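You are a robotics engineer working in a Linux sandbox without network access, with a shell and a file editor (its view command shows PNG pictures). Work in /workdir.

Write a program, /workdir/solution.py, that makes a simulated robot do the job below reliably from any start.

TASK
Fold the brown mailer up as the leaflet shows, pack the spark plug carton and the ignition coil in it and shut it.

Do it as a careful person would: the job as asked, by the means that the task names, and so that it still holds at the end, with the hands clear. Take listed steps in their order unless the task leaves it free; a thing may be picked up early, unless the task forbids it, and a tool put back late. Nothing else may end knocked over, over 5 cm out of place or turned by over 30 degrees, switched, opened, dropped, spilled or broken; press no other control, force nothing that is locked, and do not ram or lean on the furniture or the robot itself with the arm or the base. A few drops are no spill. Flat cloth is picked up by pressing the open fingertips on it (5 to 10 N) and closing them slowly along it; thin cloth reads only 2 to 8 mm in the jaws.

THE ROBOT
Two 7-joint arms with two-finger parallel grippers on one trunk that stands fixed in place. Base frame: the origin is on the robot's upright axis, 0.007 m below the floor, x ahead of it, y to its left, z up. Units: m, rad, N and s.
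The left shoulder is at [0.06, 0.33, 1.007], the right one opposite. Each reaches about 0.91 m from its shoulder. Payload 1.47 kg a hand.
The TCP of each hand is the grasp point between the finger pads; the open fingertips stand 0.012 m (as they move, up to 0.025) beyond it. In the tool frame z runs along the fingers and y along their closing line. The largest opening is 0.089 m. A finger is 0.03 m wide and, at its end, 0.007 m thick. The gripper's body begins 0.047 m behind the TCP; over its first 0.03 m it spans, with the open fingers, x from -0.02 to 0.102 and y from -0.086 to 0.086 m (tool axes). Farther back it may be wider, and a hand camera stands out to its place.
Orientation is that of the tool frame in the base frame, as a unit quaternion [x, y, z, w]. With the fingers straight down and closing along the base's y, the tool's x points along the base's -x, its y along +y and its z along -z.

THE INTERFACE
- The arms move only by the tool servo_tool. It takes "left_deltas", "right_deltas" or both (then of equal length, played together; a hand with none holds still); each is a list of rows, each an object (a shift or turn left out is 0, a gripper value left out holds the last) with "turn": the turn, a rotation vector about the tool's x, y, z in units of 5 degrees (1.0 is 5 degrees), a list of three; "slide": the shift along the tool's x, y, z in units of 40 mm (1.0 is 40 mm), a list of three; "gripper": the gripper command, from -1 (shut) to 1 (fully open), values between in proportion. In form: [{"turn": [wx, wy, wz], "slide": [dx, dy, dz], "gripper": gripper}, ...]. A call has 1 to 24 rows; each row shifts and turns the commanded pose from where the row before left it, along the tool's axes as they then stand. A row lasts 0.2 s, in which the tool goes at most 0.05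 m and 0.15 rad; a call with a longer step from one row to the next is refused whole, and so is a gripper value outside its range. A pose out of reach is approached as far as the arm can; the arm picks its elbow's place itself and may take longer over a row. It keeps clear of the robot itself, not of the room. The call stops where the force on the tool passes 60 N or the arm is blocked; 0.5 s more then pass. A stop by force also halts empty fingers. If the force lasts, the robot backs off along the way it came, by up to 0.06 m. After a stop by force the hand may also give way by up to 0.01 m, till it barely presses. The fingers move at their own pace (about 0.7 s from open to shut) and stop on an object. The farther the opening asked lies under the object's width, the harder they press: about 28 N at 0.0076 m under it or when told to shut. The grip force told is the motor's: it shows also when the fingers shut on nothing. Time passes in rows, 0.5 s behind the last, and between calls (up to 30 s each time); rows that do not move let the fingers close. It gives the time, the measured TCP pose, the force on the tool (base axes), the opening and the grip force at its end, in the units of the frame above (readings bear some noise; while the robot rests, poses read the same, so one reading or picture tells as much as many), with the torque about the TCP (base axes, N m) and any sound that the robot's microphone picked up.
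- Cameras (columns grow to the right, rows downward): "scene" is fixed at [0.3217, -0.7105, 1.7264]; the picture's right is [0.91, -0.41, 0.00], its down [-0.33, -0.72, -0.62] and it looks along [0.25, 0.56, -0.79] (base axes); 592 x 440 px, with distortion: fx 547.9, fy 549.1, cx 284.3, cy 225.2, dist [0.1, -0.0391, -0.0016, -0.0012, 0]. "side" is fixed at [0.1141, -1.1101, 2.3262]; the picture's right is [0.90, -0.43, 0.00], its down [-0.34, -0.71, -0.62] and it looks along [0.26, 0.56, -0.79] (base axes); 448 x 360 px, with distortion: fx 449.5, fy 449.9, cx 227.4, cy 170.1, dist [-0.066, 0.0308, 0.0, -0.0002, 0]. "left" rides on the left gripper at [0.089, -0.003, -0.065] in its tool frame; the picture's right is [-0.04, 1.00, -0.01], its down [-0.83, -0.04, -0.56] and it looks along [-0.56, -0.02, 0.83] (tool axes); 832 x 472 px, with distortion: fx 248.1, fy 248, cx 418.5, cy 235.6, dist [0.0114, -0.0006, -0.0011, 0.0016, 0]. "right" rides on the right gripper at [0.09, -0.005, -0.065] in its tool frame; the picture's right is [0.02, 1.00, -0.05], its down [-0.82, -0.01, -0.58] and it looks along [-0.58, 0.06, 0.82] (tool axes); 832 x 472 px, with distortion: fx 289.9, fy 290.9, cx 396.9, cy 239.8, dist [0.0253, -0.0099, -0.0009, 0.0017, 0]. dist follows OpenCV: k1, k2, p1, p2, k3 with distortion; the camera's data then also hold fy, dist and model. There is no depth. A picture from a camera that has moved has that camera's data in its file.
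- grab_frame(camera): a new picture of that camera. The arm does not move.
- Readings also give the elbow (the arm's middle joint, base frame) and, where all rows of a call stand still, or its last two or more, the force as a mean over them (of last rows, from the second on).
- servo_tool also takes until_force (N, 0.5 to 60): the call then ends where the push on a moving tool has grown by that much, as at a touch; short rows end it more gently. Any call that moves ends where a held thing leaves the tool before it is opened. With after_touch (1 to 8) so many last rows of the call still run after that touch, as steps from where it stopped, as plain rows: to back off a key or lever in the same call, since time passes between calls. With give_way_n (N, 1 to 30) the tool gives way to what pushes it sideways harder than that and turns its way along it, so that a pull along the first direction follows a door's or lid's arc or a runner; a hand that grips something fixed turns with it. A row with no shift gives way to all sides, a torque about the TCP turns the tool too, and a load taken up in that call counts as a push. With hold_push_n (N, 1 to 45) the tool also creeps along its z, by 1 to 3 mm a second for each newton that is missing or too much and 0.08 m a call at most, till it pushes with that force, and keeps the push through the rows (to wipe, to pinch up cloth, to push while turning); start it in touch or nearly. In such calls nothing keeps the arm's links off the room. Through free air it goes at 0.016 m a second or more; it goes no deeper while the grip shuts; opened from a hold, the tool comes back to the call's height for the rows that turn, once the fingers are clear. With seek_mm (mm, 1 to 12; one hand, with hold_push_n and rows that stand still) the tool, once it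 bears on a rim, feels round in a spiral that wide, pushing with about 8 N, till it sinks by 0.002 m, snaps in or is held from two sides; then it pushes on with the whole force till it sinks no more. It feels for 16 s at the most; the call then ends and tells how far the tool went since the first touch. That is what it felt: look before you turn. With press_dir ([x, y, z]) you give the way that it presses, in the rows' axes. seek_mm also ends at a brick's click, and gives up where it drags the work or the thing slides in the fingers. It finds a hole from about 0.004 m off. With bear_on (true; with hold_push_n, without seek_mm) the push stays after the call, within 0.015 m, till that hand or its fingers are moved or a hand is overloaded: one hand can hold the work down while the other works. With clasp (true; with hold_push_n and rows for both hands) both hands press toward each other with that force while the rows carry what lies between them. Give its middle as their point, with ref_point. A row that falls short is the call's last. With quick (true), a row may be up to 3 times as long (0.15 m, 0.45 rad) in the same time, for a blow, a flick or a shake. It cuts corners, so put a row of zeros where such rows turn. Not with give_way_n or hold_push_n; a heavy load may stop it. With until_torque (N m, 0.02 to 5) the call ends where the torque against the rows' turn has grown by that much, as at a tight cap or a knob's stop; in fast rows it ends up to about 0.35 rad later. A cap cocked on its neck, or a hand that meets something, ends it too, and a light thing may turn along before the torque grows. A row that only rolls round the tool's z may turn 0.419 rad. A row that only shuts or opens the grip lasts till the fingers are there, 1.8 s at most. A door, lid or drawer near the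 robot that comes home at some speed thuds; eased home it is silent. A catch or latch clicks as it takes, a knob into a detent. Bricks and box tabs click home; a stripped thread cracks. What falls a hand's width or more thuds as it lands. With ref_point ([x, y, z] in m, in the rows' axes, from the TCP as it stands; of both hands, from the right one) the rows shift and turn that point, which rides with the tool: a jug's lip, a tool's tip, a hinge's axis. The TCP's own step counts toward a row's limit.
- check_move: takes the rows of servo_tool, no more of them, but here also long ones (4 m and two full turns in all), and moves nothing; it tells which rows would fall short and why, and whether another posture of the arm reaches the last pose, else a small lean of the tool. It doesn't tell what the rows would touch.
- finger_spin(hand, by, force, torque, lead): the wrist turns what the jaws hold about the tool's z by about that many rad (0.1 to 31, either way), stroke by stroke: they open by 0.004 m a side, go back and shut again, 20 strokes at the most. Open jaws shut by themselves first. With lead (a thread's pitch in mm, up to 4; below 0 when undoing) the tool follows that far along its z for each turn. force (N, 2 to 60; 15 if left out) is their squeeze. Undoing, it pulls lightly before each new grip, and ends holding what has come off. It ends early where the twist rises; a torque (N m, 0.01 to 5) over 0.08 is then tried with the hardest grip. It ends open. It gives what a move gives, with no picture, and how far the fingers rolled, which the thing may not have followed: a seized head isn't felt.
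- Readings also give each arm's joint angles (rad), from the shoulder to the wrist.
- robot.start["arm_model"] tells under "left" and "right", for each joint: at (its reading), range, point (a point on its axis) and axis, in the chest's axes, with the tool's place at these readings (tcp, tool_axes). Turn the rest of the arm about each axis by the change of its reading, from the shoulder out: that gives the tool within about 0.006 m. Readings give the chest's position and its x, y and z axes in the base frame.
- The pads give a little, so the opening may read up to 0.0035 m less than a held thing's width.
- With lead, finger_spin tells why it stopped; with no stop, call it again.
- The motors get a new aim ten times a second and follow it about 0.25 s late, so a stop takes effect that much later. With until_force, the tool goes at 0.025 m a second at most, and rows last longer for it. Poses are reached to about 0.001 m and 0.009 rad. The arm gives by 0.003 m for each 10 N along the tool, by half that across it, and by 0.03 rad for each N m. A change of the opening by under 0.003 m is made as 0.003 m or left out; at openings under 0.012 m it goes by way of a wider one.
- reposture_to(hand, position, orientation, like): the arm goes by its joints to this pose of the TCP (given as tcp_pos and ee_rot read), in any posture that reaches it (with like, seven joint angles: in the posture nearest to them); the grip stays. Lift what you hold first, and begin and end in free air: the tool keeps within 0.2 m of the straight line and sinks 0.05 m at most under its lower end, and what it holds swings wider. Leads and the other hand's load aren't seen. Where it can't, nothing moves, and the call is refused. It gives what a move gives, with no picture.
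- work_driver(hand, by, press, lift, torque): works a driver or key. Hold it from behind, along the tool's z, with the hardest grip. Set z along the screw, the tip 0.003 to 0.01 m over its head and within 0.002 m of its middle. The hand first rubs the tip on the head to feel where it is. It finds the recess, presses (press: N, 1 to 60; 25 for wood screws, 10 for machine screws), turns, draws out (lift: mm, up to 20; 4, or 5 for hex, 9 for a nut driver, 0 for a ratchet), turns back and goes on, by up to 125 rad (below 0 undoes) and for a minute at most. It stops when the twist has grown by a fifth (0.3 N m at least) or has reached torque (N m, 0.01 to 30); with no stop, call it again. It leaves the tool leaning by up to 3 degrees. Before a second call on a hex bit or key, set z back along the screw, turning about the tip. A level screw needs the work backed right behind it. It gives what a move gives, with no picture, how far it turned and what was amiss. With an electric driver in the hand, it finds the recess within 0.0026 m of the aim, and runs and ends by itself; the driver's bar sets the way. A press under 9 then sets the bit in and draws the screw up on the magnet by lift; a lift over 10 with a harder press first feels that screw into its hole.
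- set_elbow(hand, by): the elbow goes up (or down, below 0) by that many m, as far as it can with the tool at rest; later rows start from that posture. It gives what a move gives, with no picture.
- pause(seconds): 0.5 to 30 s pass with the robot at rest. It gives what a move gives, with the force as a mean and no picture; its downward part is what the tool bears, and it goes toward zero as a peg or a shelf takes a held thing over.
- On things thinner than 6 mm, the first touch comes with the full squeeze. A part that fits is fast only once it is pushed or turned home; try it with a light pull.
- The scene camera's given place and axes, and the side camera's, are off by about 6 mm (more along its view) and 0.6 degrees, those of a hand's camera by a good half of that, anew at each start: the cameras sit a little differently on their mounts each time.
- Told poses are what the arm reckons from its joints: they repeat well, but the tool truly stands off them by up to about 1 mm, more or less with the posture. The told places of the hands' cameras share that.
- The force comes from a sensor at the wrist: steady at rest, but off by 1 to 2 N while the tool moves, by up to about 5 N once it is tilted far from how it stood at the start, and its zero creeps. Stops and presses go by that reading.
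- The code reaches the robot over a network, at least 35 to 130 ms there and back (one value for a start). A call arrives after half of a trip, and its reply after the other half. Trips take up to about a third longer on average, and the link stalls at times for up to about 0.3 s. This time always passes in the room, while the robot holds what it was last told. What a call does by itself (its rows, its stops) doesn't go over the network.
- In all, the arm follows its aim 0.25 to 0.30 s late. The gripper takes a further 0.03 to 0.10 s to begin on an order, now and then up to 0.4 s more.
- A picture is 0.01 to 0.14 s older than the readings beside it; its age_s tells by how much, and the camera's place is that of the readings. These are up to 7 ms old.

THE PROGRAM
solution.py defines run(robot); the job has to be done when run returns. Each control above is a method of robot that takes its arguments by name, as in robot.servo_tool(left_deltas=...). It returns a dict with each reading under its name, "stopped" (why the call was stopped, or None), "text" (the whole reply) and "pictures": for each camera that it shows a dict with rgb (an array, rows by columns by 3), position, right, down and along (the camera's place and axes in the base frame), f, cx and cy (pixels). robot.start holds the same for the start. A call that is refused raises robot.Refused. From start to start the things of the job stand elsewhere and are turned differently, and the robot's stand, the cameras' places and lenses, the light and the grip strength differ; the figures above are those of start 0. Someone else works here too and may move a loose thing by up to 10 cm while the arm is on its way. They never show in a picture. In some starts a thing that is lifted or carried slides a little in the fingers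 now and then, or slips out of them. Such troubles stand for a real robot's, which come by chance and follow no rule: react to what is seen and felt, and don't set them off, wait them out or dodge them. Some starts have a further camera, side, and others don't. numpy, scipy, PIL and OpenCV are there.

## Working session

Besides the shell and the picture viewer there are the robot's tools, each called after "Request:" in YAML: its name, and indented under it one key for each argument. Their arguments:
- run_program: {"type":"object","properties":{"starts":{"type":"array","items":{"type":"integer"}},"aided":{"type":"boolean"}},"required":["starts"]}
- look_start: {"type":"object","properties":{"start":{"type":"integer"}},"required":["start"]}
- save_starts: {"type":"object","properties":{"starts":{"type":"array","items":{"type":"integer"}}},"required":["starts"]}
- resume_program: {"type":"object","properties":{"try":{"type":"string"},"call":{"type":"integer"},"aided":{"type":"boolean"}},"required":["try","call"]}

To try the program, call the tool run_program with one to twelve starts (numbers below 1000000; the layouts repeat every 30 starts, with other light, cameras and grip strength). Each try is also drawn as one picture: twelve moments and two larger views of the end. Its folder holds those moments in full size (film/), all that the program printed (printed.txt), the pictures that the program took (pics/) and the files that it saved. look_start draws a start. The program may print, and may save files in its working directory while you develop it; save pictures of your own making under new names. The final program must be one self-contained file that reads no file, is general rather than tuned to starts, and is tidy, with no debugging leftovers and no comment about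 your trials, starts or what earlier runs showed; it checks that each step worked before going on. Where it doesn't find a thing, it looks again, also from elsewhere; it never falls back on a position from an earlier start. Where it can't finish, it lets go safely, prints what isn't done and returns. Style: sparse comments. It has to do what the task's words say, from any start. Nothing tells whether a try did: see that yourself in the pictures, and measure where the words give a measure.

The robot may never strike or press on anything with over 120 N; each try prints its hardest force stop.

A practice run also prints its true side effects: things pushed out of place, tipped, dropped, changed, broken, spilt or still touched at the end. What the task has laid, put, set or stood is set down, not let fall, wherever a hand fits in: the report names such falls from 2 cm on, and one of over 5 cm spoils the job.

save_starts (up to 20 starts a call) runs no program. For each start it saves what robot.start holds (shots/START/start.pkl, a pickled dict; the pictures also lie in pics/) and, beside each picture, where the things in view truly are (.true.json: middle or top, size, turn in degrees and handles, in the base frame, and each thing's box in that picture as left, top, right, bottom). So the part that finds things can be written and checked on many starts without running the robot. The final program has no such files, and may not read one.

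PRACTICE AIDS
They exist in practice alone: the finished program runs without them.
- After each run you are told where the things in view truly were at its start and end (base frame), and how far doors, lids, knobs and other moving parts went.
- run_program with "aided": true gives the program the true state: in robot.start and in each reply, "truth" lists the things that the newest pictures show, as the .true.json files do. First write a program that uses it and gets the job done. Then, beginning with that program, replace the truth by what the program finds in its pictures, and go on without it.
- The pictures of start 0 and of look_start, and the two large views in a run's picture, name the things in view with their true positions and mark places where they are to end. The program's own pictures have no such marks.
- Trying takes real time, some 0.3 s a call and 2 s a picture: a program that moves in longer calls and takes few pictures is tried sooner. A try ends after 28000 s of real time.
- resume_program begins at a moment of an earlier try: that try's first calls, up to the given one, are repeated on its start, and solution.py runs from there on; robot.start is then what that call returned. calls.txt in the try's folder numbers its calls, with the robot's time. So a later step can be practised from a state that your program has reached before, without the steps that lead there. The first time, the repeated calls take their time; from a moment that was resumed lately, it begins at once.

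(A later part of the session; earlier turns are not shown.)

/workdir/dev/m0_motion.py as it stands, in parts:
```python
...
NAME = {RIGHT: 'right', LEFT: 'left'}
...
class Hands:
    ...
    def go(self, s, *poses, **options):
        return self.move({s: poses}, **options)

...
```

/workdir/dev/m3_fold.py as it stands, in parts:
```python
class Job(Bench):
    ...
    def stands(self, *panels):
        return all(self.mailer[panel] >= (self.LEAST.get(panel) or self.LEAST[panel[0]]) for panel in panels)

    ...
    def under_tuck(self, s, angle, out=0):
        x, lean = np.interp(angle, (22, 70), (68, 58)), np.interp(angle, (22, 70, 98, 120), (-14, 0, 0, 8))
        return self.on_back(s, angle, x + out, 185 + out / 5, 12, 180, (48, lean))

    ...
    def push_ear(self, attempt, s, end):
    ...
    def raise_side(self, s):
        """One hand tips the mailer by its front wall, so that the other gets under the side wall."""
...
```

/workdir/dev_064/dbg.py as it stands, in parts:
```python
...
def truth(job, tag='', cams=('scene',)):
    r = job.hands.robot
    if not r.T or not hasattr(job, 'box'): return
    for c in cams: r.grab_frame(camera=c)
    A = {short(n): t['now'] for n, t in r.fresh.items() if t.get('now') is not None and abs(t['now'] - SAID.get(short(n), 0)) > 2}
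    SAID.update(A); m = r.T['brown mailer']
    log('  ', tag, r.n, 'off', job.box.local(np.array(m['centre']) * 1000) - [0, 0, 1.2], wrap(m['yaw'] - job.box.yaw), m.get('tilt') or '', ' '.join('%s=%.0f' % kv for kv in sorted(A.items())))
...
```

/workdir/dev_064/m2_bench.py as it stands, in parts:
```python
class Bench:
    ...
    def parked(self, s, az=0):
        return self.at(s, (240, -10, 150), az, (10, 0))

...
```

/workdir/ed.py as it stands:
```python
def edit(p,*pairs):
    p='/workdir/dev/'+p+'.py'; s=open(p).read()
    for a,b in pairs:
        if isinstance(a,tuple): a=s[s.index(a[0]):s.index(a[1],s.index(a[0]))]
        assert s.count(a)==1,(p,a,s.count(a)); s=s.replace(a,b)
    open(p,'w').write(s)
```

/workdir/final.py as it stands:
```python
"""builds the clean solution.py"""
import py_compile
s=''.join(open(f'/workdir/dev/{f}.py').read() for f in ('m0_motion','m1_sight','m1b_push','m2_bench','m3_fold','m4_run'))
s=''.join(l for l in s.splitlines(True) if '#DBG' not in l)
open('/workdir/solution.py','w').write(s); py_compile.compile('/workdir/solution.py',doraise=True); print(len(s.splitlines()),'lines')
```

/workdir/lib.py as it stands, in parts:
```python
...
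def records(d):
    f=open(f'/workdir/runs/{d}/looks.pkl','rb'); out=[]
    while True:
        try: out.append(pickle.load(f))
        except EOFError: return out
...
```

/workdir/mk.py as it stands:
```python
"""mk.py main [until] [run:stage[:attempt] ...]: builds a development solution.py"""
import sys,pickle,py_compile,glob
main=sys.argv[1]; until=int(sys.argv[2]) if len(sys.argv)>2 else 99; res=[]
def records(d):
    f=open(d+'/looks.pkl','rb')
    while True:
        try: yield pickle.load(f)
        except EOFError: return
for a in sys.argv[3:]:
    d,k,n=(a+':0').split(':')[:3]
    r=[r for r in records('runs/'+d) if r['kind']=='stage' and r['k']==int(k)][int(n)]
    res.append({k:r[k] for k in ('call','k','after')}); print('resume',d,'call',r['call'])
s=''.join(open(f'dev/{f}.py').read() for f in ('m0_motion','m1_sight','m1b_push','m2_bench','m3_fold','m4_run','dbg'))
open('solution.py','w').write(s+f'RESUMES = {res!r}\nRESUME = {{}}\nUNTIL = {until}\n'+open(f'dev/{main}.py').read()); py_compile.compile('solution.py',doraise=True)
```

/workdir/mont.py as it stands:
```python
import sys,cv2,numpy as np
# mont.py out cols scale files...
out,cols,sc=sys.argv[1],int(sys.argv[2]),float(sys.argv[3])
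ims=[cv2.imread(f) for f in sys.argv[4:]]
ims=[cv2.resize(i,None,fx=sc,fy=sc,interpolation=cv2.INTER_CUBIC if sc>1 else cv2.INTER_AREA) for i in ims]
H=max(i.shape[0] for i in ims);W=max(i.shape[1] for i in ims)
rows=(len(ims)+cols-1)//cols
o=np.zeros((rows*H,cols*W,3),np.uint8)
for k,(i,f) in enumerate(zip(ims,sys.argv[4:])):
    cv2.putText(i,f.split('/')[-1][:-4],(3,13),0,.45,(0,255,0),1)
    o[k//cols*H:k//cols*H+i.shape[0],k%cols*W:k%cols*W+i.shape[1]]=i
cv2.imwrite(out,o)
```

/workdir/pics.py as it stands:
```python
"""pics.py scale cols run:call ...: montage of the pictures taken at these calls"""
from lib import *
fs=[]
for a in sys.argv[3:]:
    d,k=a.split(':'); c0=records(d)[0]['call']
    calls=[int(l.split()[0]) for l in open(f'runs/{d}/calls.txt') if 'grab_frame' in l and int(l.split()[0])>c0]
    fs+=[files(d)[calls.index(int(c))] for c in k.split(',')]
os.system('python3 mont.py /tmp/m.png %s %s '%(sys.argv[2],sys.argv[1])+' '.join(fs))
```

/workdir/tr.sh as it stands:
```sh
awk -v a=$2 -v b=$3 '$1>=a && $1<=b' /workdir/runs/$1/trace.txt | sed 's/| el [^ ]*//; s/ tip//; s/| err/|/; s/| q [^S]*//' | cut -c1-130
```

```bash
cd /workdir && cp -r dev dev_065; for r in 152 158 163 143 120 140; do echo == $r; awk '/STAGE 6/,/STAGE 7/' runs/065_start$r/log.txt | grep -v "look\|STAGE\|measure" | sed 's/ off//; s/  */ /g; s/, -*0\.[0-9]\]/]/' | cut -c1-110 | tr '\n' '|'; echo; done
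```

```text
== 152
 rolled 405 [1.6, 0.3, 18.8] 0.1 9 fw=84 row=4| side up 410 [0.6, 0.4] 0.1 fw=90 lbe=90 liw=8 low=90 lwt=9 row=1|flat 0 54| ! 626.4 ['heard: click, click']| dragged 419 [-1.2, 2.6] 0.1 bw=87 fw=88 liw=97 lwt=83| pressed 423 [-3.2, 2.7] 0.1 liw=86 lwt=95|
== 158
 rolled 241 [0.7, -0.6, 18.9] 0.0 9 fw=84 row=4| side up 246 [0.7, -0.6] 0.0 fw=90 lbe=90 lfe=90 liw=7 low=90 lwt=8 row=1|flat 0 57| dragged 255 [-1.5, 1.2] 0.0 bw=82 liw=112 lwt=68| ! 422.4 ['heard: click, click']| pressed 259 [-3.6, 1.9] 0.0 bw=86 liw=97 lwt=82|
== 163
 rolled 467 [1.4, 0.2, 19.1] -0.3 9 fw=85 row=4| side up 472 [1.4, 0.2] -0.3 fw=90 lbe=90 lfe=90 liw=7 low=90 lwt=8 row=1|flat 0 63| dragged 481 [-1.6, 1.1] -0.3 bw=82 liw=116 lwt=61| pressed 485 [-2.6, 1.0] -0.3 liw=109 lwt=68| dragged 490 [0.3, 3.1] 0.7 liw=119 lwt=61| pressed 494 [0.3, 3.1] 0.7 liw=108 lwt=72| dragged 499 [-2.7, 5.0] 1.7 liw=115 lwt=63| pressed 503 [-2.7, 5.0] 0.7 liw=108 lwt=70|FAILED 510 the fold stands at 54 degrees| failed 511 [0.1, 1.4] 0.5 | side up 532 [4.9, 2.6] -1.2 lbe=95 lfe=107 liw=64 low=91 lwt=63| dragged 538 [-1.1, 1.4] -0.2 lbe=90 lfe=90 liw=116| pressed 542 [-2.1, 1.4] -0.2 liw=107 lwt=70| dragged 547 [-1.2, 4.4] 1.8 liw=114 lwt=64| pressed 551 [-1.2, 4.4] 1.8 liw=108 lwt=70| dragged 556 [-0.2, 4.5] 0.8 liw=116 lwt=63| ! 869.4 ['heard: click, click']| pressed 560 [-0.2, 4.5] 0.8 liw=94 lwt=86|
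== 143
 rolled 297 [2.1, 0.6, 17.9] 0.2 9 fw=84 row=4| side up 302 [1.1, 0.6] 0.2 fw=90 lbe=90 lfe=90 liw=7 low=90 lwt=8 row=1|flat 0 63| dragged 311 [-1.9, 1.6] 0.2 bw=82 fw=88 liw=116 lwt=63| pressed 315 [-12.9, 1.5] -0.8 liw=103| dragged 320 [-1.9, 4.6] 1.2 liw=114 lwt=66| ! 505.4 ['heard: click, click']| pressed 324 [-2.9, 5.6] 1.2 bw=87 liw=96 lwt=83|
== 120
 rolled 350 [2.3, -0.5, 18.7] -0.2 9 fw=84 row=4| side up 355 [1.3, -0.5] -0.2 fw=90 lbe=90 lfe=90 liw=8 low=90 lwt=9 row=1|flat 0 27| dragged 364 [-0.7, 0.6] -0.2 liw=100 lwt=80| ! 573.9 ['heard: click, click']| pressed 368 [-0.7, 0.6] -0.2 bw=88 liw=91 lwt=89|
== 140
 rolled 316 [1.9, -1.5, 19.2] 0.1 9 fw=85 row=4| side up 321 [0.9, -1.5] 0.1 fw=90 lbe=90 lfe=90 liw=8 low=90 lwt=9 row=1|flat 0 63| ! 555.9 ['heard: click, click']| dragged 330 [-1.2, 1.5] 0.1 bw=87 fw=88 liw=97 lwt=83| pressed 334 [-3.2, 1.4] 0.1 liw=86 lwt=94|
```

```bash
cd /workdir && python3 - <<'E'
from lib import *
for d in ('163','158','143','152','140','120'):
    rs=records('065_start'+d); k=0; out=[]; last=None
    for r in rs:
        if r['kind']=='stage': k=r['k']; out+=['S%d'%k]*(3<k<7)
        elif 3<k<7 and r['call']!=last:
            last=r['call']
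            out.append('%d:%s/%.0f'%(r['call'],'%.0f'%r['truth']['back wall']['now'] if 'back wall' in r['fresh'] else '-',r['after']['mailer']['back']))
    print(d,' '.join(out[:26]))
E
python3 pics.py .9 2 065_start163:472,481 065_start152:410,419
```

```text
163 S4 384:90/90 387:90/91 396:-/90 401:86/86 404:86/86 411:78/85 418:78/77 426:-/77 S5 431:78/78 434:78/78 441:79/78 448:79/79 456:-/79 S6 461:79/79 464:79/79 474:78/79 510:-/79 S6 515:-/82 520:-/82 525:83/82 528:83/83 567:-/83
158 S4 157:90/90 160:88/90 169:-/89 174:86/85 177:85/85 184:78/85 191:78/78 198:-/78 S5 203:78/78 206:78/78 214:78/78 221:78/79 229:-/79 S6 234:78/79 237:78/80 248:78/80 266:-/80
143 S4 214:90/90 217:88/90 226:-/89 231:84/84 234:83/84 241:81/83 248:81/82 256:-/82 S5 261:81/81 264:80/82 271:77/81 278:77/78 286:-/78 S6 291:77/77 294:77/78 304:77/78 331:-/78
152 S4 322:90/90 325:88/90 334:-/88 339:87/87 342:86/87 349:80/85 356:80/81 364:-/80 S5 369:80/79 372:80/80 379:80/80 386:80/80 394:-/80 S6 399:80/80 402:80/80 412:80/81 430:-/81
140 S4 233:90/90 236:88/90 245:-/88 250:86/85 253:86/85 260:78/85 267:78/78 275:-/78 S5 280:78/77 283:78/78 290:80/77 297:80/79 305:-/79 S6 310:80/78 313:79/79 323:79/78 341:-/78
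120 S4 264:93/92 267:92/93 277:-/92 282:86/86 285:86/86 292:82/86 299:82/83 308:-/83 S5 313:82/81 316:82/81 323:82/81 330:82/82 339:-/82 S6 344:82/81 347:82/82 357:81/80 376:-/80
```

View /tmp/m.png

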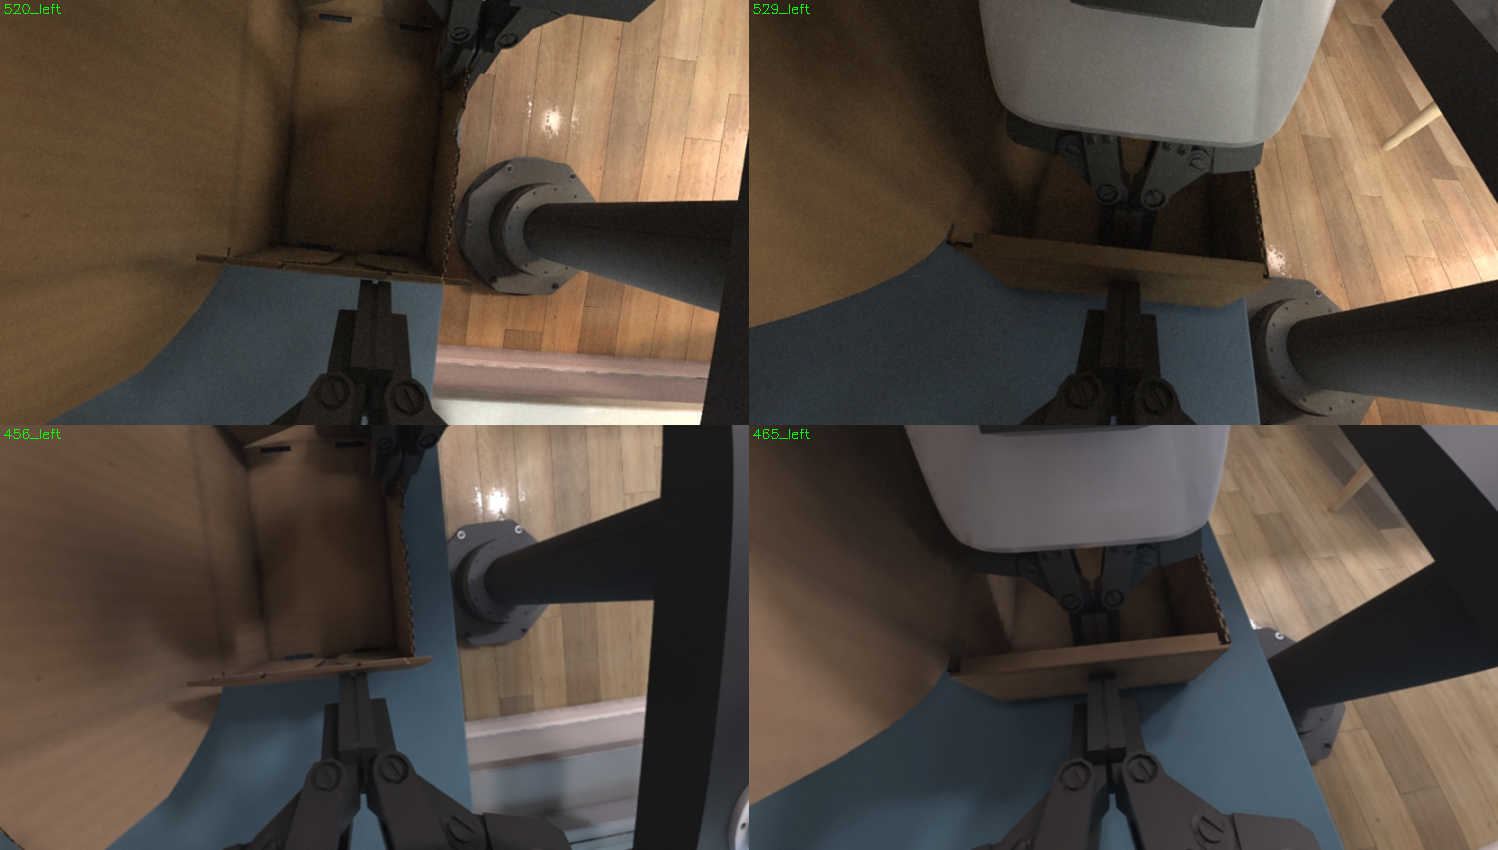

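```bash
cd /workdir && grep -h b92 runs/065_*/log.txt | cut -c1-110; python3 - <<'E'
from ed import edit
edit('m3_fold',
("    def lies_flat(self, s):",'''    def right_back(self, s):
        """Pushes the back wall upright again; leaning out, it would lift its ear against the side wall's top."""
        low = min(self.mailer['back'], 80) - 8
        way = [self.under_tuck(s, low, 90), self.under_tuck(s, low, 57), self.under_tuck(s, low)]
        self.hands.go(s, *way)
        self.hands.go(s, self.under_tuck(s, 102), speed=80, settle=2)
        truth(self, 'righted', ('scene', NAME[-s]))  #DBG
        self.hands.go(s, self.under_tuck(s, 82), speed=40)
        self.hands.go(s, *way[::-1], self.parked(s, 180))
        truth(self, 'let go', ('scene', NAME[-s]))  #DBG
        self.mailer['back'] = 88

    def lies_flat(self, s):'''),
("""        if self.mailer[wall] < 25:
            for end in (1, -1) if attempt else ():
                self.push_ear(attempt, s, end)
            self.raise_side(s)
""","""        flat = self.mailer[wall] < 25
        if flat and attempt:
            for end in (1, -1):
                self.push_ear(attempt, s, end)
            hands.go(s, self.parked(s, 180))
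        if not self.stands(('outer', -s)):
            self.right_back(s)
        if flat:
            self.raise_side(s)
"""),
("truth(self, 'side up', ('scene', NAME[s]))  #DBG\n            if not","truth(self, 'side up', (NAME[-s], NAME[s]))  #DBG\n            if not"))
E
sed -i 's/right_back/straighten_back/' dev/m3_fold.py; python3 mk.py x_all -1 065_start163:6 065_start158:6 065_start143:6; cat t_kin.py | head -30
```

```text
   b92 234 off [-0.2, -1.0, -0.3] -2.0  bw=79 l=14
   b92 203 off [-1.9, -2.2, 0.2] -2.5  bw=81 l=11
   b92 185 off [0.2, -1.9, -0.1] -1.5  bw=80 l=12
   b92 293 off [-0.8, -2.0, -0.2] -1.5  bw=81 l=12
   b92 128 off [-1.4, -3.1, -0.1] -2.2  bw=79 l=13
   b92 353 off [-0.7, -1.5, 0.1] -1.0  bw=80 l=12
resume 065_start163 call 456
resume 065_start158 call 229
resume 065_start143 call 286
import sys,pickle,numpy as np
src=''.join(open(f'/workdir/dev/{f}.py').read() for f in ('m0_motion','m1_sight','m1b_push','m2_bench','m3_fold')).replace('raise Trouble(','(')
exec(src)
def log(*a):pass
trace=truth=log
L=pickle.load(open('layouts.pkl','rb'))
class Fake:
    Refused=ZeroDivisionError
    def __init__(s,n):
        s.start=s.r={k:v for k,v in pickle.load(open(f'shots/{n}/start.pkl','rb')).items() if k!='pictures'}
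        s.arm={h:Arm(s.r['arm_model'][NAME[h]],s.r['chest position']) for h in NAME}
        s.q={h:np.array(s.r[NAME[h]+'_joint angles']) for h in NAME}
        s.cmd={h:list(s.arm[h].forward(s.q[h])[:2]) for h in NAME}
        s.F=Frame(*L[n]['table'][:2]); s.reset(); s.r.update(stopped=None,text='heard: click, click'); s.pts={}; s.t=0
        for h in NAME: s.note(h)
    def reset(s): s.m=dict(el=-1e3,wl=-1e3,wr=-1e3,j6=-9,j7=0,err=0,hh=-1e3,dq=0)
    def note(s,h,err=0,dq=0,j6=True):
        p,R,pts,ax=s.arm[h].forward(s.q[h]); n=NAME[h]; m=s.m
        s.r[n+'_tcp_pos']=p; s.r[n+'_ee_rot']=Rotation.from_matrix(R).as_quat(); s.r[n+'_joint angles']=s.q[h].copy(); s.r[n+'_elbow']=pts[3]
        up=lambda k,v: m.__setitem__(k,max(m[k],v))
        body=np.vstack([pts[5]*1000,p*1000+np.array([[0,0,-271],[0,0,-180],[0,0,-110],[89,0,-75]])@R.T]); rad=np.array([70,50,45,50,25])
        s.pts[h]=body
        if len(s.pts)==2: up('hh',-(np.linalg.norm(s.pts[1][:,None]-s.pts[-1],axis=-1)-rad-rad[:,None]).min())
        if h==LEFT: e=s.F.local(pts[3]*1000+80*ax[3]); up('el',-e[0]+45-25*(e[1]<-220))
        up('wl' if h==LEFT else 'wr',(h*s.F.local(body)[:,0]+rad).max())
        if j6: up('j6',-abs(s.q[h][5]))
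        up('j7',abs(s.q[h][6])); up('err',err); up('dq',dq)
    def solve(s,h,q,fix=False):
        goal,Rg=s.cmd[h]
        for _ in range(12):
```

Request:
resume_program:
  try: "065_start163"
  call: 456
  aided: true

```text
start 163: the program ran to its end; ended at 787 s after 53 calls; force stops 0; side effects: none; picture: runs/066_start163/film.png
truly, at the start (base frame, m): brown mailer middle [0.621, -0.115, 0.736], turned 20.0 degrees; spark plug carton middle [0.566, 0.208, 0.747], turned 23.0 degrees; brown mailer inside top [0.619, -0.111, 0.737], turned 20.0 degrees; ignition coil middle [0.642, -0.445, 0.747], turned 112.0 degrees; brown mailer left inner wall middle [0.455, -0.176, 0.736], turned to -0.0 degrees (shut 90.0, open 0.0); brown mailer left wall top middle [0.483, -0.166, 0.736], turned to -0.0 degrees (shut 90.0, open 0.0); brown mailer left outer wall middle [0.511, -0.155, 0.736], turned to -0.0 degrees (shut 90.0, open 0.0); brown mailer left lid wing middle [0.469, 0.008, 0.736], turned to 0.0 degrees (shut 90.0, open 0.0); brown mailer left front ear middle [0.545, -0.23, 0.736], turned to -0.0 degrees (shut 90.0, open 0.0); brown mailer tuck flap middle [0.536, 0.114, 0.736], turned to -0.0 degrees (shut 90.0, open 0.0); brown mailer left back ear middle [0.488, -0.076, 0.736], turned to 0.0 degrees (shut 90.0, open 0.0); brown mailer lid middle [0.563, 0.041, 0.736], turned to -0.0 degrees (shut 90.0, open 0.0); brown mailer back wall middle [0.592, -0.036, 0.736], turned to -0.0 degrees (shut 90.0, open 0.0); brown mailer front wall middle [0.649, -0.193, 0.736], turned to 0.0 degrees (shut 90.0, open 0.0); brown mailer right lid wing middle [0.656, 0.077, 0.736], turned to 0.0 degrees (shut 90.0, open 0.0)
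truly, at the end (base frame, m): brown mailer middle [0.549, -0.084, 0.736], turned -91.0 degrees; spark plug carton middle [0.71, 0.333, 0.747], turned -45.0 degrees; brown mailer inside top [0.553, -0.084, 0.737], turned -91.0 degrees; ignition coil middle [0.642, -0.445, 0.747], turned 112.0 degrees; brown mailer left lid wing middle [0.61, 0.015, 0.847], turned to 0.1 degrees (shut 90.0, open 0.0); brown mailer right lid wing middle [0.608, -0.184, 0.847], turned to 0.0 degrees (shut 90.0, open 0.0); brown mailer tuck flap middle [0.61, -0.085, 0.924], turned to 0.8 degrees (shut 90.0, open 0.0); brown mailer left wall top middle [0.55, 0.003, 0.79], turned to 93.4 degrees (shut 90.0, open 0.0); brown mailer lid middle [0.609, -0.085, 0.845], turned to 0.9 degrees (shut 90.0, open 0.0); brown mailer left outer wall middle [0.55, 0.006, 0.763], turned to 89.5 degrees (shut 90.0, open 0.0); brown mailer right front ear middle [0.516, -0.172, 0.762], turned to 87.2 degrees (shut 90.0, open 0.0); brown mailer left front ear middle [0.518, 0.003, 0.762], turned to 89.5 degrees (shut 90.0, open 0.0); brown mailer left inner wall middle [0.55, 0.0, 0.763], turned to 85.8 degrees (shut 90.0, open 0.0); brown mailer right back ear middle [0.581, -0.176, 0.763], turned to 78.4 degrees (shut 90.0, open 0.0); brown mailer left back ear middle [0.582, 0.002, 0.763], turned to 89.5 degrees (shut 90.0, open 0.0); brown mailer right inner wall middle [0.547, -0.261, 0.738], turned to 1.1 degrees (shut 90.0, open 0.0)
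truly, parts that move: brown mailer left inner wall turns from 90 (shut) to 0 (open) degrees: -0 at the start, -0.4 to 108.8 on the way, 85.8 at the end; brown mailer left wall top turns from 90 (shut) to 0 (open) degrees: -0 at the start, -0.4 to 98.9 on the way, 93.4 at the end; brown mailer left outer wall turns from 90 (shut) to 0 (open) degrees: -0 at the start, -0.1 to 90.5 on the way, 89.5 at the end; brown mailer left lid wing turns from 90 (shut) to 0 (open) degrees: 0 at the start, 0 to 0.1 on the way, 0.1 at the end; brown mailer left front ear turns from 90 (shut) to 0 (open) degrees: -0 at the start, -44.4 to 151.6 on the way, 89.5 at the end; brown mailer tuck flap turns from 90 (shut) to 0 (open) degrees: -0 at the start, -0.1 to 0.8 on the way, 0.8 at the end; brown mailer left back ear turns from 90 (shut) to 0 (open) degrees: 0 at the start, -35.5 to 139.5 on the way, 89.5 at the end; brown mailer lid turns from 90 (shut) to 0 (open) degrees: -0 at the start, -0 to 12.1 on the way, 0.9 at the end
The mailer is folded, packed and shut.
```

```bash
cd /workdir; grep -v "STAGE\|measure" runs/066_*/log.txt | sed 's/ off//; s/  */ /g; s/, -*0\.[0-9]\]/]/' | cut -c1-130
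```

```text
 look 2 269/0 461 [1.0, 1.4] 0.3 bw=79 fw=90 lfe=88 rbe=78 rfe=87
 look 1 167/0 464 [0.1, 1.2] 0.4 lbe=79
 righted 468 [1.1, 1.2, 2.1] 0.4 2 bw=92 fw=92 l=8
 let go 472 [1.1, 1.2] 0.4 bw=90 fw=90 l=1
 rolled 475 [1.1, 0.2, 20.1] 0.4 9 fw=85 row=4
 side up 480 [1.1, 0.2] 0.4 bw=83 fw=90 lbe=90 lfe=90 liw=8 low=90 lwt=9 row=1
flat 0 63
 dragged 489 [-1.9, 1.1] -0.6 bw=86 liw=101 lwt=73
 pressed 493 [-3.9, 1.1] -0.6 
 dragged 498 [0.1, 3.2] 0.4 liw=98 lwt=82
 ! 772.7 ['heard: click, click']
 pressed 502 [0.1, 3.2] 0.4 liw=86 lwt=95
 look 4 527/0 509 [-0.7, 1.6] -0.5 
```

```bash
cd /workdir && ./tr.sh 066_start163 483 497 | sed 's/| w.*//'; echo; ./tr.sh 065_start152 413 418 | sed 's/| w.*//'; echo; ./tr.sh 065_start120 358 363 | sed 's/| w.*//'; for r in 152 158 163 143 120 140; do awk '/STAGE 7/,/STAGE 8/' runs/065_start$r/log.txt | grep "dragged\|click" | sed 's/ off//; s/  */ /g; s/, -*0\.[0-9]\]/]/' | cut -c1-110 | tr '\n' '|'; echo; done
```

```text
483 739.9 l -64.7 -11.1 69.8 | -0.2 0.9 3.9 0 -0 0 | F -2.2 -1.5 6.4 
484 743.7 r -39.5 -0.3 39.5 | -0.2 0.7 1.5 -0 0 -0 | F 1.1 0.8 1.3 
485 745.5 l -99.2 -0.7 31.4 | 0.4 0.3 -0.3 0 0 -0 | F -0.0 0.4 0.5 
486 747.1 r -57.6 -0.9 17.7 | 0.2 0.1 -0.2 -0 0 -0 | F 2.2 0.7 0.1 
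487 749.3 r -73.8 0.5 20.5 | 5.9 1.5 -2.4 -1 0 0 | F 8.1 1.6 -0.3 
488 751.6 r -68.4 0.1 9.0 | 2.4 1.1 4.5 -0 -0 0 | F 7.0 -2.4 9.6 
490 753.5 l -102.8 -0.7 69.6 | 0.6 0.3 -0.7 0 0 -0 | F 0.1 0.5 0.3 
491 755.6 l -77.2 -1.3 79.5 | 0.4 -0.3 0.1 -0 -0 0 | F 0.1 0.5 0.3 
492 758.4 l -72.9 0.4 69.4 | -2.8 1.4 25.1 -0 0 1 | F 0.5 0.8 1.9 
494 759.6 l -109.8 -1.9 74.9 | -2.2 -0.9 -1.4 0 0 -1 | F 0.2 0.3 0.3 
495 762.0 l -101.5 -0.6 32.2 | -1.9 0.4 0.5 0 -0 0 | F -3.9 -0.2 1.5 
496 764.4 r -76.3 1.5 20.1 | 5.4 2.5 -2.9 -0 -0 1 | F 6.5 0.4 -2.4 
497 767.0 r -70.1 0.3 9.0 | 0.7 1.3 4.5 -0 -0 0 | F 3.1 -3.8 9.3 

413 615.2 l -65.6 -11.1 69.8 | -1.0 0.9 3.9 0 -0 0 | F -2.6 -1.3 8.5 
414 618.2 r -41.2 -0.6 39.7 | -2.0 0.4 1.8 0 -0 -0 | F -0.6 -0.1 1.1 
415 620.2 l -100.2 -1.0 31.7 | -0.6 -0.0 -0.0 0 -0 -0 | F -1.3 0.4 0.2 
416 621.8 r -55.7 -1.2 16.2 | 2.2 -0.2 -1.7 -0 0 0 | F 1.0 -0.4 0.3 
417 624.0 r -74.8 0.1 19.7 | 5.0 1.1 -3.2 -0 -0 0 | F 5.7 0.4 -0.5 
418 626.4 r -71.2 -0.2 9.1 | -0.4 0.8 4.6 0 -0 -0 | F 3.5 -2.0 5.7 

358 556.1 l -65.5 -10.7 69.7 | -0.9 1.3 3.8 0 -0 0 | F -3.6 -0.8 5.8 
359 559.2 r -40.0 -1.3 38.3 | -0.7 -0.3 0.3 0 -0 0 | F -0.5 0.6 1.3 
360 561.7 l -100.1 -1.1 31.4 | -0.5 -0.1 -0.3 -0 -0 0 | F -1.6 1.6 -0.5 
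361 563.3 r -58.2 -1.5 17.2 | -0.3 -0.5 -0.7 -0 -0 0 | F 1.1 0.7 0.7 
362 565.4 r -75.0 -0.5 19.9 | 4.8 0.5 -3.1 -0 -0 1 | F 5.8 1.7 0.4 
363 567.8 r -70.8 -1.8 9.0 | -0.0 -0.8 4.6 -0 -0 0 | F 2.8 -2.9 9.5 
 ! 678.9 ['heard: click, click']| dragged 455 [1.5, 0.2] -0.3 riw=96 rwt=84|
 dragged 291 [0.8, 1.6] -0.4 riw=107 rwt=71| ! 483.9 ['heard: click, click']| dragged 300 [0.6, 4.6] -1.4 bw=89 riw=97 rwt=84|
 dragged 592 [7.5, 3.4] 0.5 riw=66 rwt=96| ! 930.4 ['heard: click, click']| dragged 601 [1.5, 2.4] -1.5 riw=95 rwt=84|
 ! 553.5 ['heard: click, click']| dragged 356 [0.6, 1.6] 0.3 bw=89 riw=96 rwt=84|
 dragged 401 [7.1, 3.0] 0.3 riw=63 rwt=99| ! 641.2 ['heard: click, click']| dragged 410 [1.1, 2.2] -1.7 riw=96 rwt=85|
 ! 615.5 ['heard: click, click']| dragged 366 [1.2, 3.4] -0.7 riw=97 rwt=83|
```

```bash
cd /workdir && python3 - <<'E'
from ed import edit
edit('m3_fold',("for extra in (0, 2, 4):","for extra in (0, 2, 3, 4):"))
E
sed -n '30,200p' t_kin.py | tail -32
```

```text
            for h in D: print('   ',NAME[h][0],np.round(s.q[h],2),np.round(s.F.local(s.cmd[h][0]*1000)),round(s.m['el']))
        s.t+=.6; return s.r
    def reposture_to(s,hand,position,orientation,like):
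        h=RIGHT if hand=='right' else LEFT; s.cmd[h]=[np.array(position),Rotation.from_quat(orientation).as_matrix()]
        q,e=s.solve(h,np.array(like))
        for s.q[h] in np.linspace(s.q[h],q,6)[1:]: s.note(h,e,0,False)
        if VERB: print('  R',NAME[h][0],np.round(s.q[h],2),round(s.m['el']))
        s.t+=3; return s.r
    def pause(s,seconds): s.t+=seconds; return s.r
VERB=False
Job.is_shut=lambda s:True; Job.holds=lambda s,n:s.packed.update({n:1}) or True; Job.look=lambda s,*a:0; Job.expect=lambda s,*a:s.inspect(); Job.place_blank=lambda s:s.stand_back(); Job.views=lambda s:[]
Item.fit=lambda *a,**k:0; Item.agreement=lambda *a:(99,0)
def run(n,only=None,verb=None):
    global VERB
    f=Fake(n); j=Job(f); T=L[n]['T']; st=L[n]['table']
    t=j.table=Table.__new__(Table); t.frame=Frame(*st[:2]); t.length,t.depth=st[2:]; t.site=t.choose_site(); t.room=np.float32(np.maximum(450-t.inside(t.GRID)[1],0))
    j.mailer.update(zip(('x','y','yaw'),j.work_place(True)),z=st[0][2]); j.box=j.mailer.frame()
    j.items={k:Item(x=v['centre'][0]*1000,y=v['centre'][1]*1000,z=st[0][2],yaw=v['yaw'],**SIZES[k]) for k in SIZES for nm,v in T.items() if nm.endswith(k)}
    out={}
    for k,(name,stage) in enumerate(j.stages()):
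        f.reset(); VERB=k==verb
        if k==0: j.tour(); j.mind_wall()
        elif 'pack' in name and name.split()[-1] not in j.items: continue
        else: stage(0)
        for key,v in f.m.items(): out.setdefault(key,{})[k]=v
    lim=dict(el=485,wl=497,wr=750,j6=1,j7=2.95,err=1,hh=-5,dq=.85)
    print(n,'t%d'%f.t,' | '.join(key+' '+' '.join(('%d:%.0f' if abs(v)>4 else '%d:%.2f')%(k,v) for k,v in out[key].items() if v>lim[key]) for key in lim if max(out[key].values())>lim[key]),flush=True)
if __name__=='__main__':
    import os
    if os.environ.get('X'): exec(os.environ['X'])
    for a in sys.argv[1:]:
        run(int(a.split(':')[0]),verb=int(a.split(':')[1]) if ':' in a else None)
```

```bash
cd /workdir && sed -i 's/^Job.is_shut=lambda s:True;/Job.lies_flat=lambda *a:False; Job.is_shut=lambda s:True;/' t_kin.py && (for g in "0 1 2 3 4 5" "6 7 8 9 10 11" "12 13 14 15 16 17" "18 19 20 21 22 23" "24 25 26 27 28 29"; do python3 t_kin.py $g & done; wait) 2>&1 | sort -n | grep " 6:\|rror" | cut -c1-200; python3 final.py
```

```text
22 t638 el 0:505 6:489
1514 lines
```

Request:
run_program:
  starts: [180,183,186,189,191,192,195,197,203,205,208,209]

```text
start 180: the program ran to its end; ended at 937 s after 560 calls; force stops 0; side effects: none; picture: runs/067_start180/film.png
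truly, at the start (base frame, m): brown mailer middle [0.604, -0.085, 0.748], turned -70.0 degrees; spark plug carton middle [0.578, 0.23, 0.761], turned 85.0 degrees; brown mailer inside top [0.608, -0.084, 0.749], turned -70.0 degrees; ignition coil middle [0.575, -0.403, 0.757], turned -80.0 degrees; brown mailer right front ear middle [0.565, -0.218, 0.748], turned to -0.0 degrees (shut 90.0, open 0.0); brown mailer front wall middle [0.526, -0.114, 0.748], turned to 0.0 degrees (shut 90.0, open 0.0); brown mailer left front ear middle [0.488, -0.009, 0.748], turned to -0.0 degrees (shut 90.0, open 0.0); brown mailer left inner wall middle [0.543, 0.08, 0.748], turned to 0.0 degrees (shut 90.0, open 0.0); brown mailer left wall top middle [0.553, 0.053, 0.748], turned to 0.0 degrees (shut 90.0, open 0.0); brown mailer left outer wall middle [0.563, 0.024, 0.748], turned to -0.0 degrees (shut 90.0, open 0.0); brown mailer right outer wall middle [0.644, -0.195, 0.748], turned to -0.0 degrees (shut 90.0, open 0.0); brown mailer right wall top middle [0.655, -0.223, 0.748], turned to 0.0 degrees (shut 90.0, open 0.0); brown mailer right inner wall middle [0.665, -0.251, 0.748], turned to 0.0 degrees (shut 90.0, open 0.0); brown mailer left back ear middle [0.642, 0.047, 0.748], turned to 0.0 degrees (shut 90.0, open 0.0)
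truly, at the end (base frame, m): brown mailer middle [0.553, -0.053, 0.748], turned -87.0 degrees; spark plug carton middle [0.557, -0.022, 0.763], turned -177.0 degrees; brown mailer inside top [0.557, -0.052, 0.749], turned -87.0 degrees; ignition coil middle [0.558, -0.08, 0.76], turned 4.0 degrees; brown mailer left wall top middle [0.548, 0.034, 0.802], turned to 93.4 degrees (shut 90.0, open 0.0); brown mailer right wall top middle [0.557, -0.139, 0.802], turned to 93.5 degrees (shut 90.0, open 0.0); brown mailer left lid wing middle [0.548, 0.027, 0.78], turned to 89.3 degrees (shut 90.0, open 0.0); brown mailer right lid wing middle [0.556, -0.132, 0.78], turned to 90.9 degrees (shut 90.0, open 0.0); brown mailer left outer wall middle [0.548, 0.037, 0.776], turned to 89.5 degrees (shut 90.0, open 0.0); brown mailer left front ear middle [0.516, 0.033, 0.774], turned to 89.5 degrees (shut 90.0, open 0.0); brown mailer right outer wall middle [0.557, -0.142, 0.776], turned to 89.5 degrees (shut 90.0, open 0.0); brown mailer left inner wall middle [0.548, 0.031, 0.776], turned to 85.8 degrees (shut 90.0, open 0.0); brown mailer right front ear middle [0.525, -0.141, 0.774], turned to 89.5 degrees (shut 90.0, open 0.0); brown mailer right inner wall middle [0.557, -0.136, 0.776], turned to 85.7 degrees (shut 90.0, open 0.0); brown mailer left back ear middle [0.579, 0.036, 0.774], turned to 89.5 degrees (shut 90.0, open 0.0); brown mailer right back ear middle [0.588, -0.138, 0.774], turned to 89.5 degrees (shut 90.0, open 0.0)
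truly, parts that move: brown mailer right front ear turns from 90 (shut) to 0 (open) degrees: -0 at the start, -27.8 to 150.8 on the way, 89.5 at the end; brown mailer front wall turns from 90 (shut) to 0 (open) degrees: 0 at the start, -0.9 to 148.2 on the way, 89.3 at the end; brown mailer left front ear turns from 90 (shut) to 0 (open) degrees: -0 at the start, -27.8 to 151.8 on the way, 89.5 at the end; brown mailer left inner wall turns from 90 (shut) to 0 (open) degrees: 0 at the start, 0 to 108.7 on the way, 85.8 at the end; brown mailer left wall top turns from 90 (shut) to 0 (open) degrees: 0 at the start, -0.2 to 100.3 on the way, 93.4 at the end; brown mailer left outer wall turns from 90 (shut) to 0 (open) degrees: -0 at the start, -0 to 90.5 on the way, 89.5 at the end; brown mailer right outer wall turns from 90 (shut) to 0 (open) degrees: -0 at the start, -0 to 90.5 on the way, 89.5 at the end; brown mailer right wall top turns from 90 (shut) to 0 (open) degrees: 0 at the start, 0 to 101.2 on the way, 93.5 at the end
crease the back wall: a move was stopped: stopped in row 3 (left hand): the held thing left the tool; the commanded pose is now the measured one
pack the carton: a move was stopped: stopped in row 19 (left hand): the held thing left the tool; the commanded pose is now the measured one
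The mailer is folded, packed and shut.

start 183: the program ran to its end; ended at 895 s after 513 calls; force stops 0; side effects: none; picture: runs/067_start183/film.png
truly, at the start (base frame, m): brown mailer middle [0.578, -0.025, 0.743], turned -144.0 degrees; spark plug carton middle [0.648, 0.195, 0.754], turned -43.0 degrees; brown mailer inside top [0.58, -0.028, 0.744], turned -144.0 degrees; ignition coil middle [0.523, -0.374, 0.753], turned 157.0 degrees; brown mailer front wall middle [0.529, 0.043, 0.743], turned to 0.0 degrees (shut 90.0, open 0.0); brown mailer right lid wing middle [0.594, -0.219, 0.743], turned to 0.0 degrees (shut 90.0, open 0.0); brown mailer right front ear middle [0.439, -0.023, 0.743], turned to -0.0 degrees (shut 90.0, open 0.0); brown mailer left front ear middle [0.62, 0.107, 0.743], turned to -0.0 degrees (shut 90.0, open 0.0); brown mailer right back ear middle [0.535, -0.156, 0.743], turned to 0.0 degrees (shut 90.0, open 0.0); brown mailer tuck flap middle [0.72, -0.223, 0.743], turned to -0.0 degrees (shut 90.0, open 0.0); brown mailer right inner wall middle [0.434, -0.127, 0.743], turned to 0.0 degrees (shut 90.0, open 0.0); brown mailer lid middle [0.674, -0.159, 0.743], turned to -0.0 degrees (shut 90.0, open 0.0); brown mailer right wall top middle [0.458, -0.11, 0.743], turned to 0.0 degrees (shut 90.0, open 0.0); brown mailer right outer wall middle [0.483, -0.093, 0.743], turned to -0.0 degrees (shut 90.0, open 0.0); brown mailer left outer wall middle [0.673, 0.044, 0.743], turned to -0.0 degrees (shut 90.0, open 0.0); brown mailer back wall middle [0.626, -0.092, 0.743], turned to -0.0 degrees (shut 90.0, open 0.0)
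truly, at the end (base frame, m): brown mailer middle [0.553, -0.032, 0.743], turned -87.0 degrees; brown mailer inside top [0.557, -0.031, 0.744], turned -87.0 degrees; ignition coil middle [0.561, -0.058, 0.755], turned 4.0 degrees; brown mailer left wall top middle [0.548, 0.055, 0.797], turned to 93.2 degrees (shut 90.0, open 0.0); brown mailer right wall top middle [0.558, -0.118, 0.797], turned to 93.5 degrees (shut 90.0, open 0.0); brown mailer left lid wing middle [0.548, 0.048, 0.775], turned to 88.9 degrees (shut 90.0, open 0.0); brown mailer right lid wing middle [0.557, -0.111, 0.775], turned to 89.4 degrees (shut 90.0, open 0.0); brown mailer left outer wall middle [0.548, 0.058, 0.771], turned to 89.5 degrees (shut 90.0, open 0.0); brown mailer right outer wall middle [0.558, -0.121, 0.771], turned to 89.5 degrees (shut 90.0, open 0.0); brown mailer left inner wall middle [0.548, 0.052, 0.77], turned to 86.0 degrees (shut 90.0, open 0.0); brown mailer right front ear middle [0.526, -0.12, 0.769], turned to 89.5 degrees (shut 90.0, open 0.0); brown mailer right inner wall middle [0.558, -0.115, 0.77], turned to 85.7 degrees (shut 90.0, open 0.0); brown mailer left back ear middle [0.579, 0.057, 0.768], turned to 89.5 degrees (shut 90.0, open 0.0); brown mailer right back ear middle [0.589, -0.116, 0.768], turned to 89.5 degrees (shut 90.0, open 0.0); brown mailer lid middle [0.553, -0.032, 0.795], turned to 91.0 degrees (shut 90.0, open 0.0); brown mailer front wall middle [0.496, -0.035, 0.77], turned to 89.1 degrees (shut 90.0, open 0.0)
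truly, parts that move: brown mailer front wall turns from 90 (shut) to 0 (open) degrees: 0 at the start, -1.3 to 151.7 on the way, 89.1 at the end; brown mailer right lid wing turns from 90 (shut) to 0 (open) degrees: 0 at the start, 0 to 155.4 on the way, 89.4 at the end; brown mailer right front ear turns from 90 (shut) to 0 (open) degrees: -0 at the start, -43.5 to 150.5 on the way, 89.5 at the end; brown mailer left front ear turns from 90 (shut) to 0 (open) degrees: -0 at the start, -43.5 to 150.7 on the way, 89.5 at the end; brown mailer right back ear turns from 90 (shut) to 0 (open) degrees: 0 at the start, -39.9 to 139.4 on the way, 89.5 at the end; brown mailer tuck flap turns from 90 (shut) to 0 (open) degrees: -0 at the start, -0.1 to 115.7 on the way, 88.6 at the end; brown mailer right inner wall turns from 90 (shut) to 0 (open) degrees: 0 at the start, 0 to 108.8 on the way, 85.7 at the end; brown mailer lid turns from 90 (shut) to 0 (open) degrees: -0 at the start, -4.7 to 91 on the way, 91 at the end
The mailer is folded, packed and shut.

start 186: the program ran to its end; ended at 888 s after 543 calls; force stops 0; side effects: none; picture: runs/067_start186/film.png
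truly, at the start (base frame, m): brown mailer middle [0.593, 0.017, 0.743], turned -53.0 degrees; spark plug carton middle [0.602, 0.299, 0.754], turned -67.0 degrees; brown mailer inside top [0.596, 0.019, 0.744], turned -53.0 degrees; ignition coil middle [0.603, -0.271, 0.752], turned 178.0 degrees; brown mailer right front ear middle [0.595, -0.121, 0.743], turned to -0.0 degrees (shut 90.0, open 0.0); brown mailer left inner wall middle [0.486, 0.158, 0.743], turned to 0.0 degrees (shut 90.0, open 0.0); brown mailer left wall top middle [0.504, 0.134, 0.743], turned to 0.0 degrees (shut 90.0, open 0.0); brown mailer right wall top middle [0.682, -0.1, 0.743], turned to 0.0 degrees (shut 90.0, open 0.0); brown mailer right inner wall middle [0.7, -0.124, 0.743], turned to 0.0 degrees (shut 90.0, open 0.0); brown mailer right outer wall middle [0.664, -0.076, 0.743], turned to -0.0 degrees (shut 90.0, open 0.0); brown mailer left back ear middle [0.591, 0.155, 0.743], turned to 0.0 degrees (shut 90.0, open 0.0); brown mailer front wall middle [0.527, -0.033, 0.743], turned to 0.0 degrees (shut 90.0, open 0.0); brown mailer left outer wall middle [0.522, 0.11, 0.743], turned to -0.0 degrees (shut 90.0, open 0.0); brown mailer left lid wing middle [0.666, 0.198, 0.743], turned to 0.0 degrees (shut 90.0, open 0.0); brown mailer left front ear middle [0.46, 0.056, 0.743], turned to -0.0 degrees (shut 90.0, open 0.0); brown mailer right back ear middle [0.726, -0.022, 0.743], turned to 0.0 degrees (shut 90.0, open 0.0)
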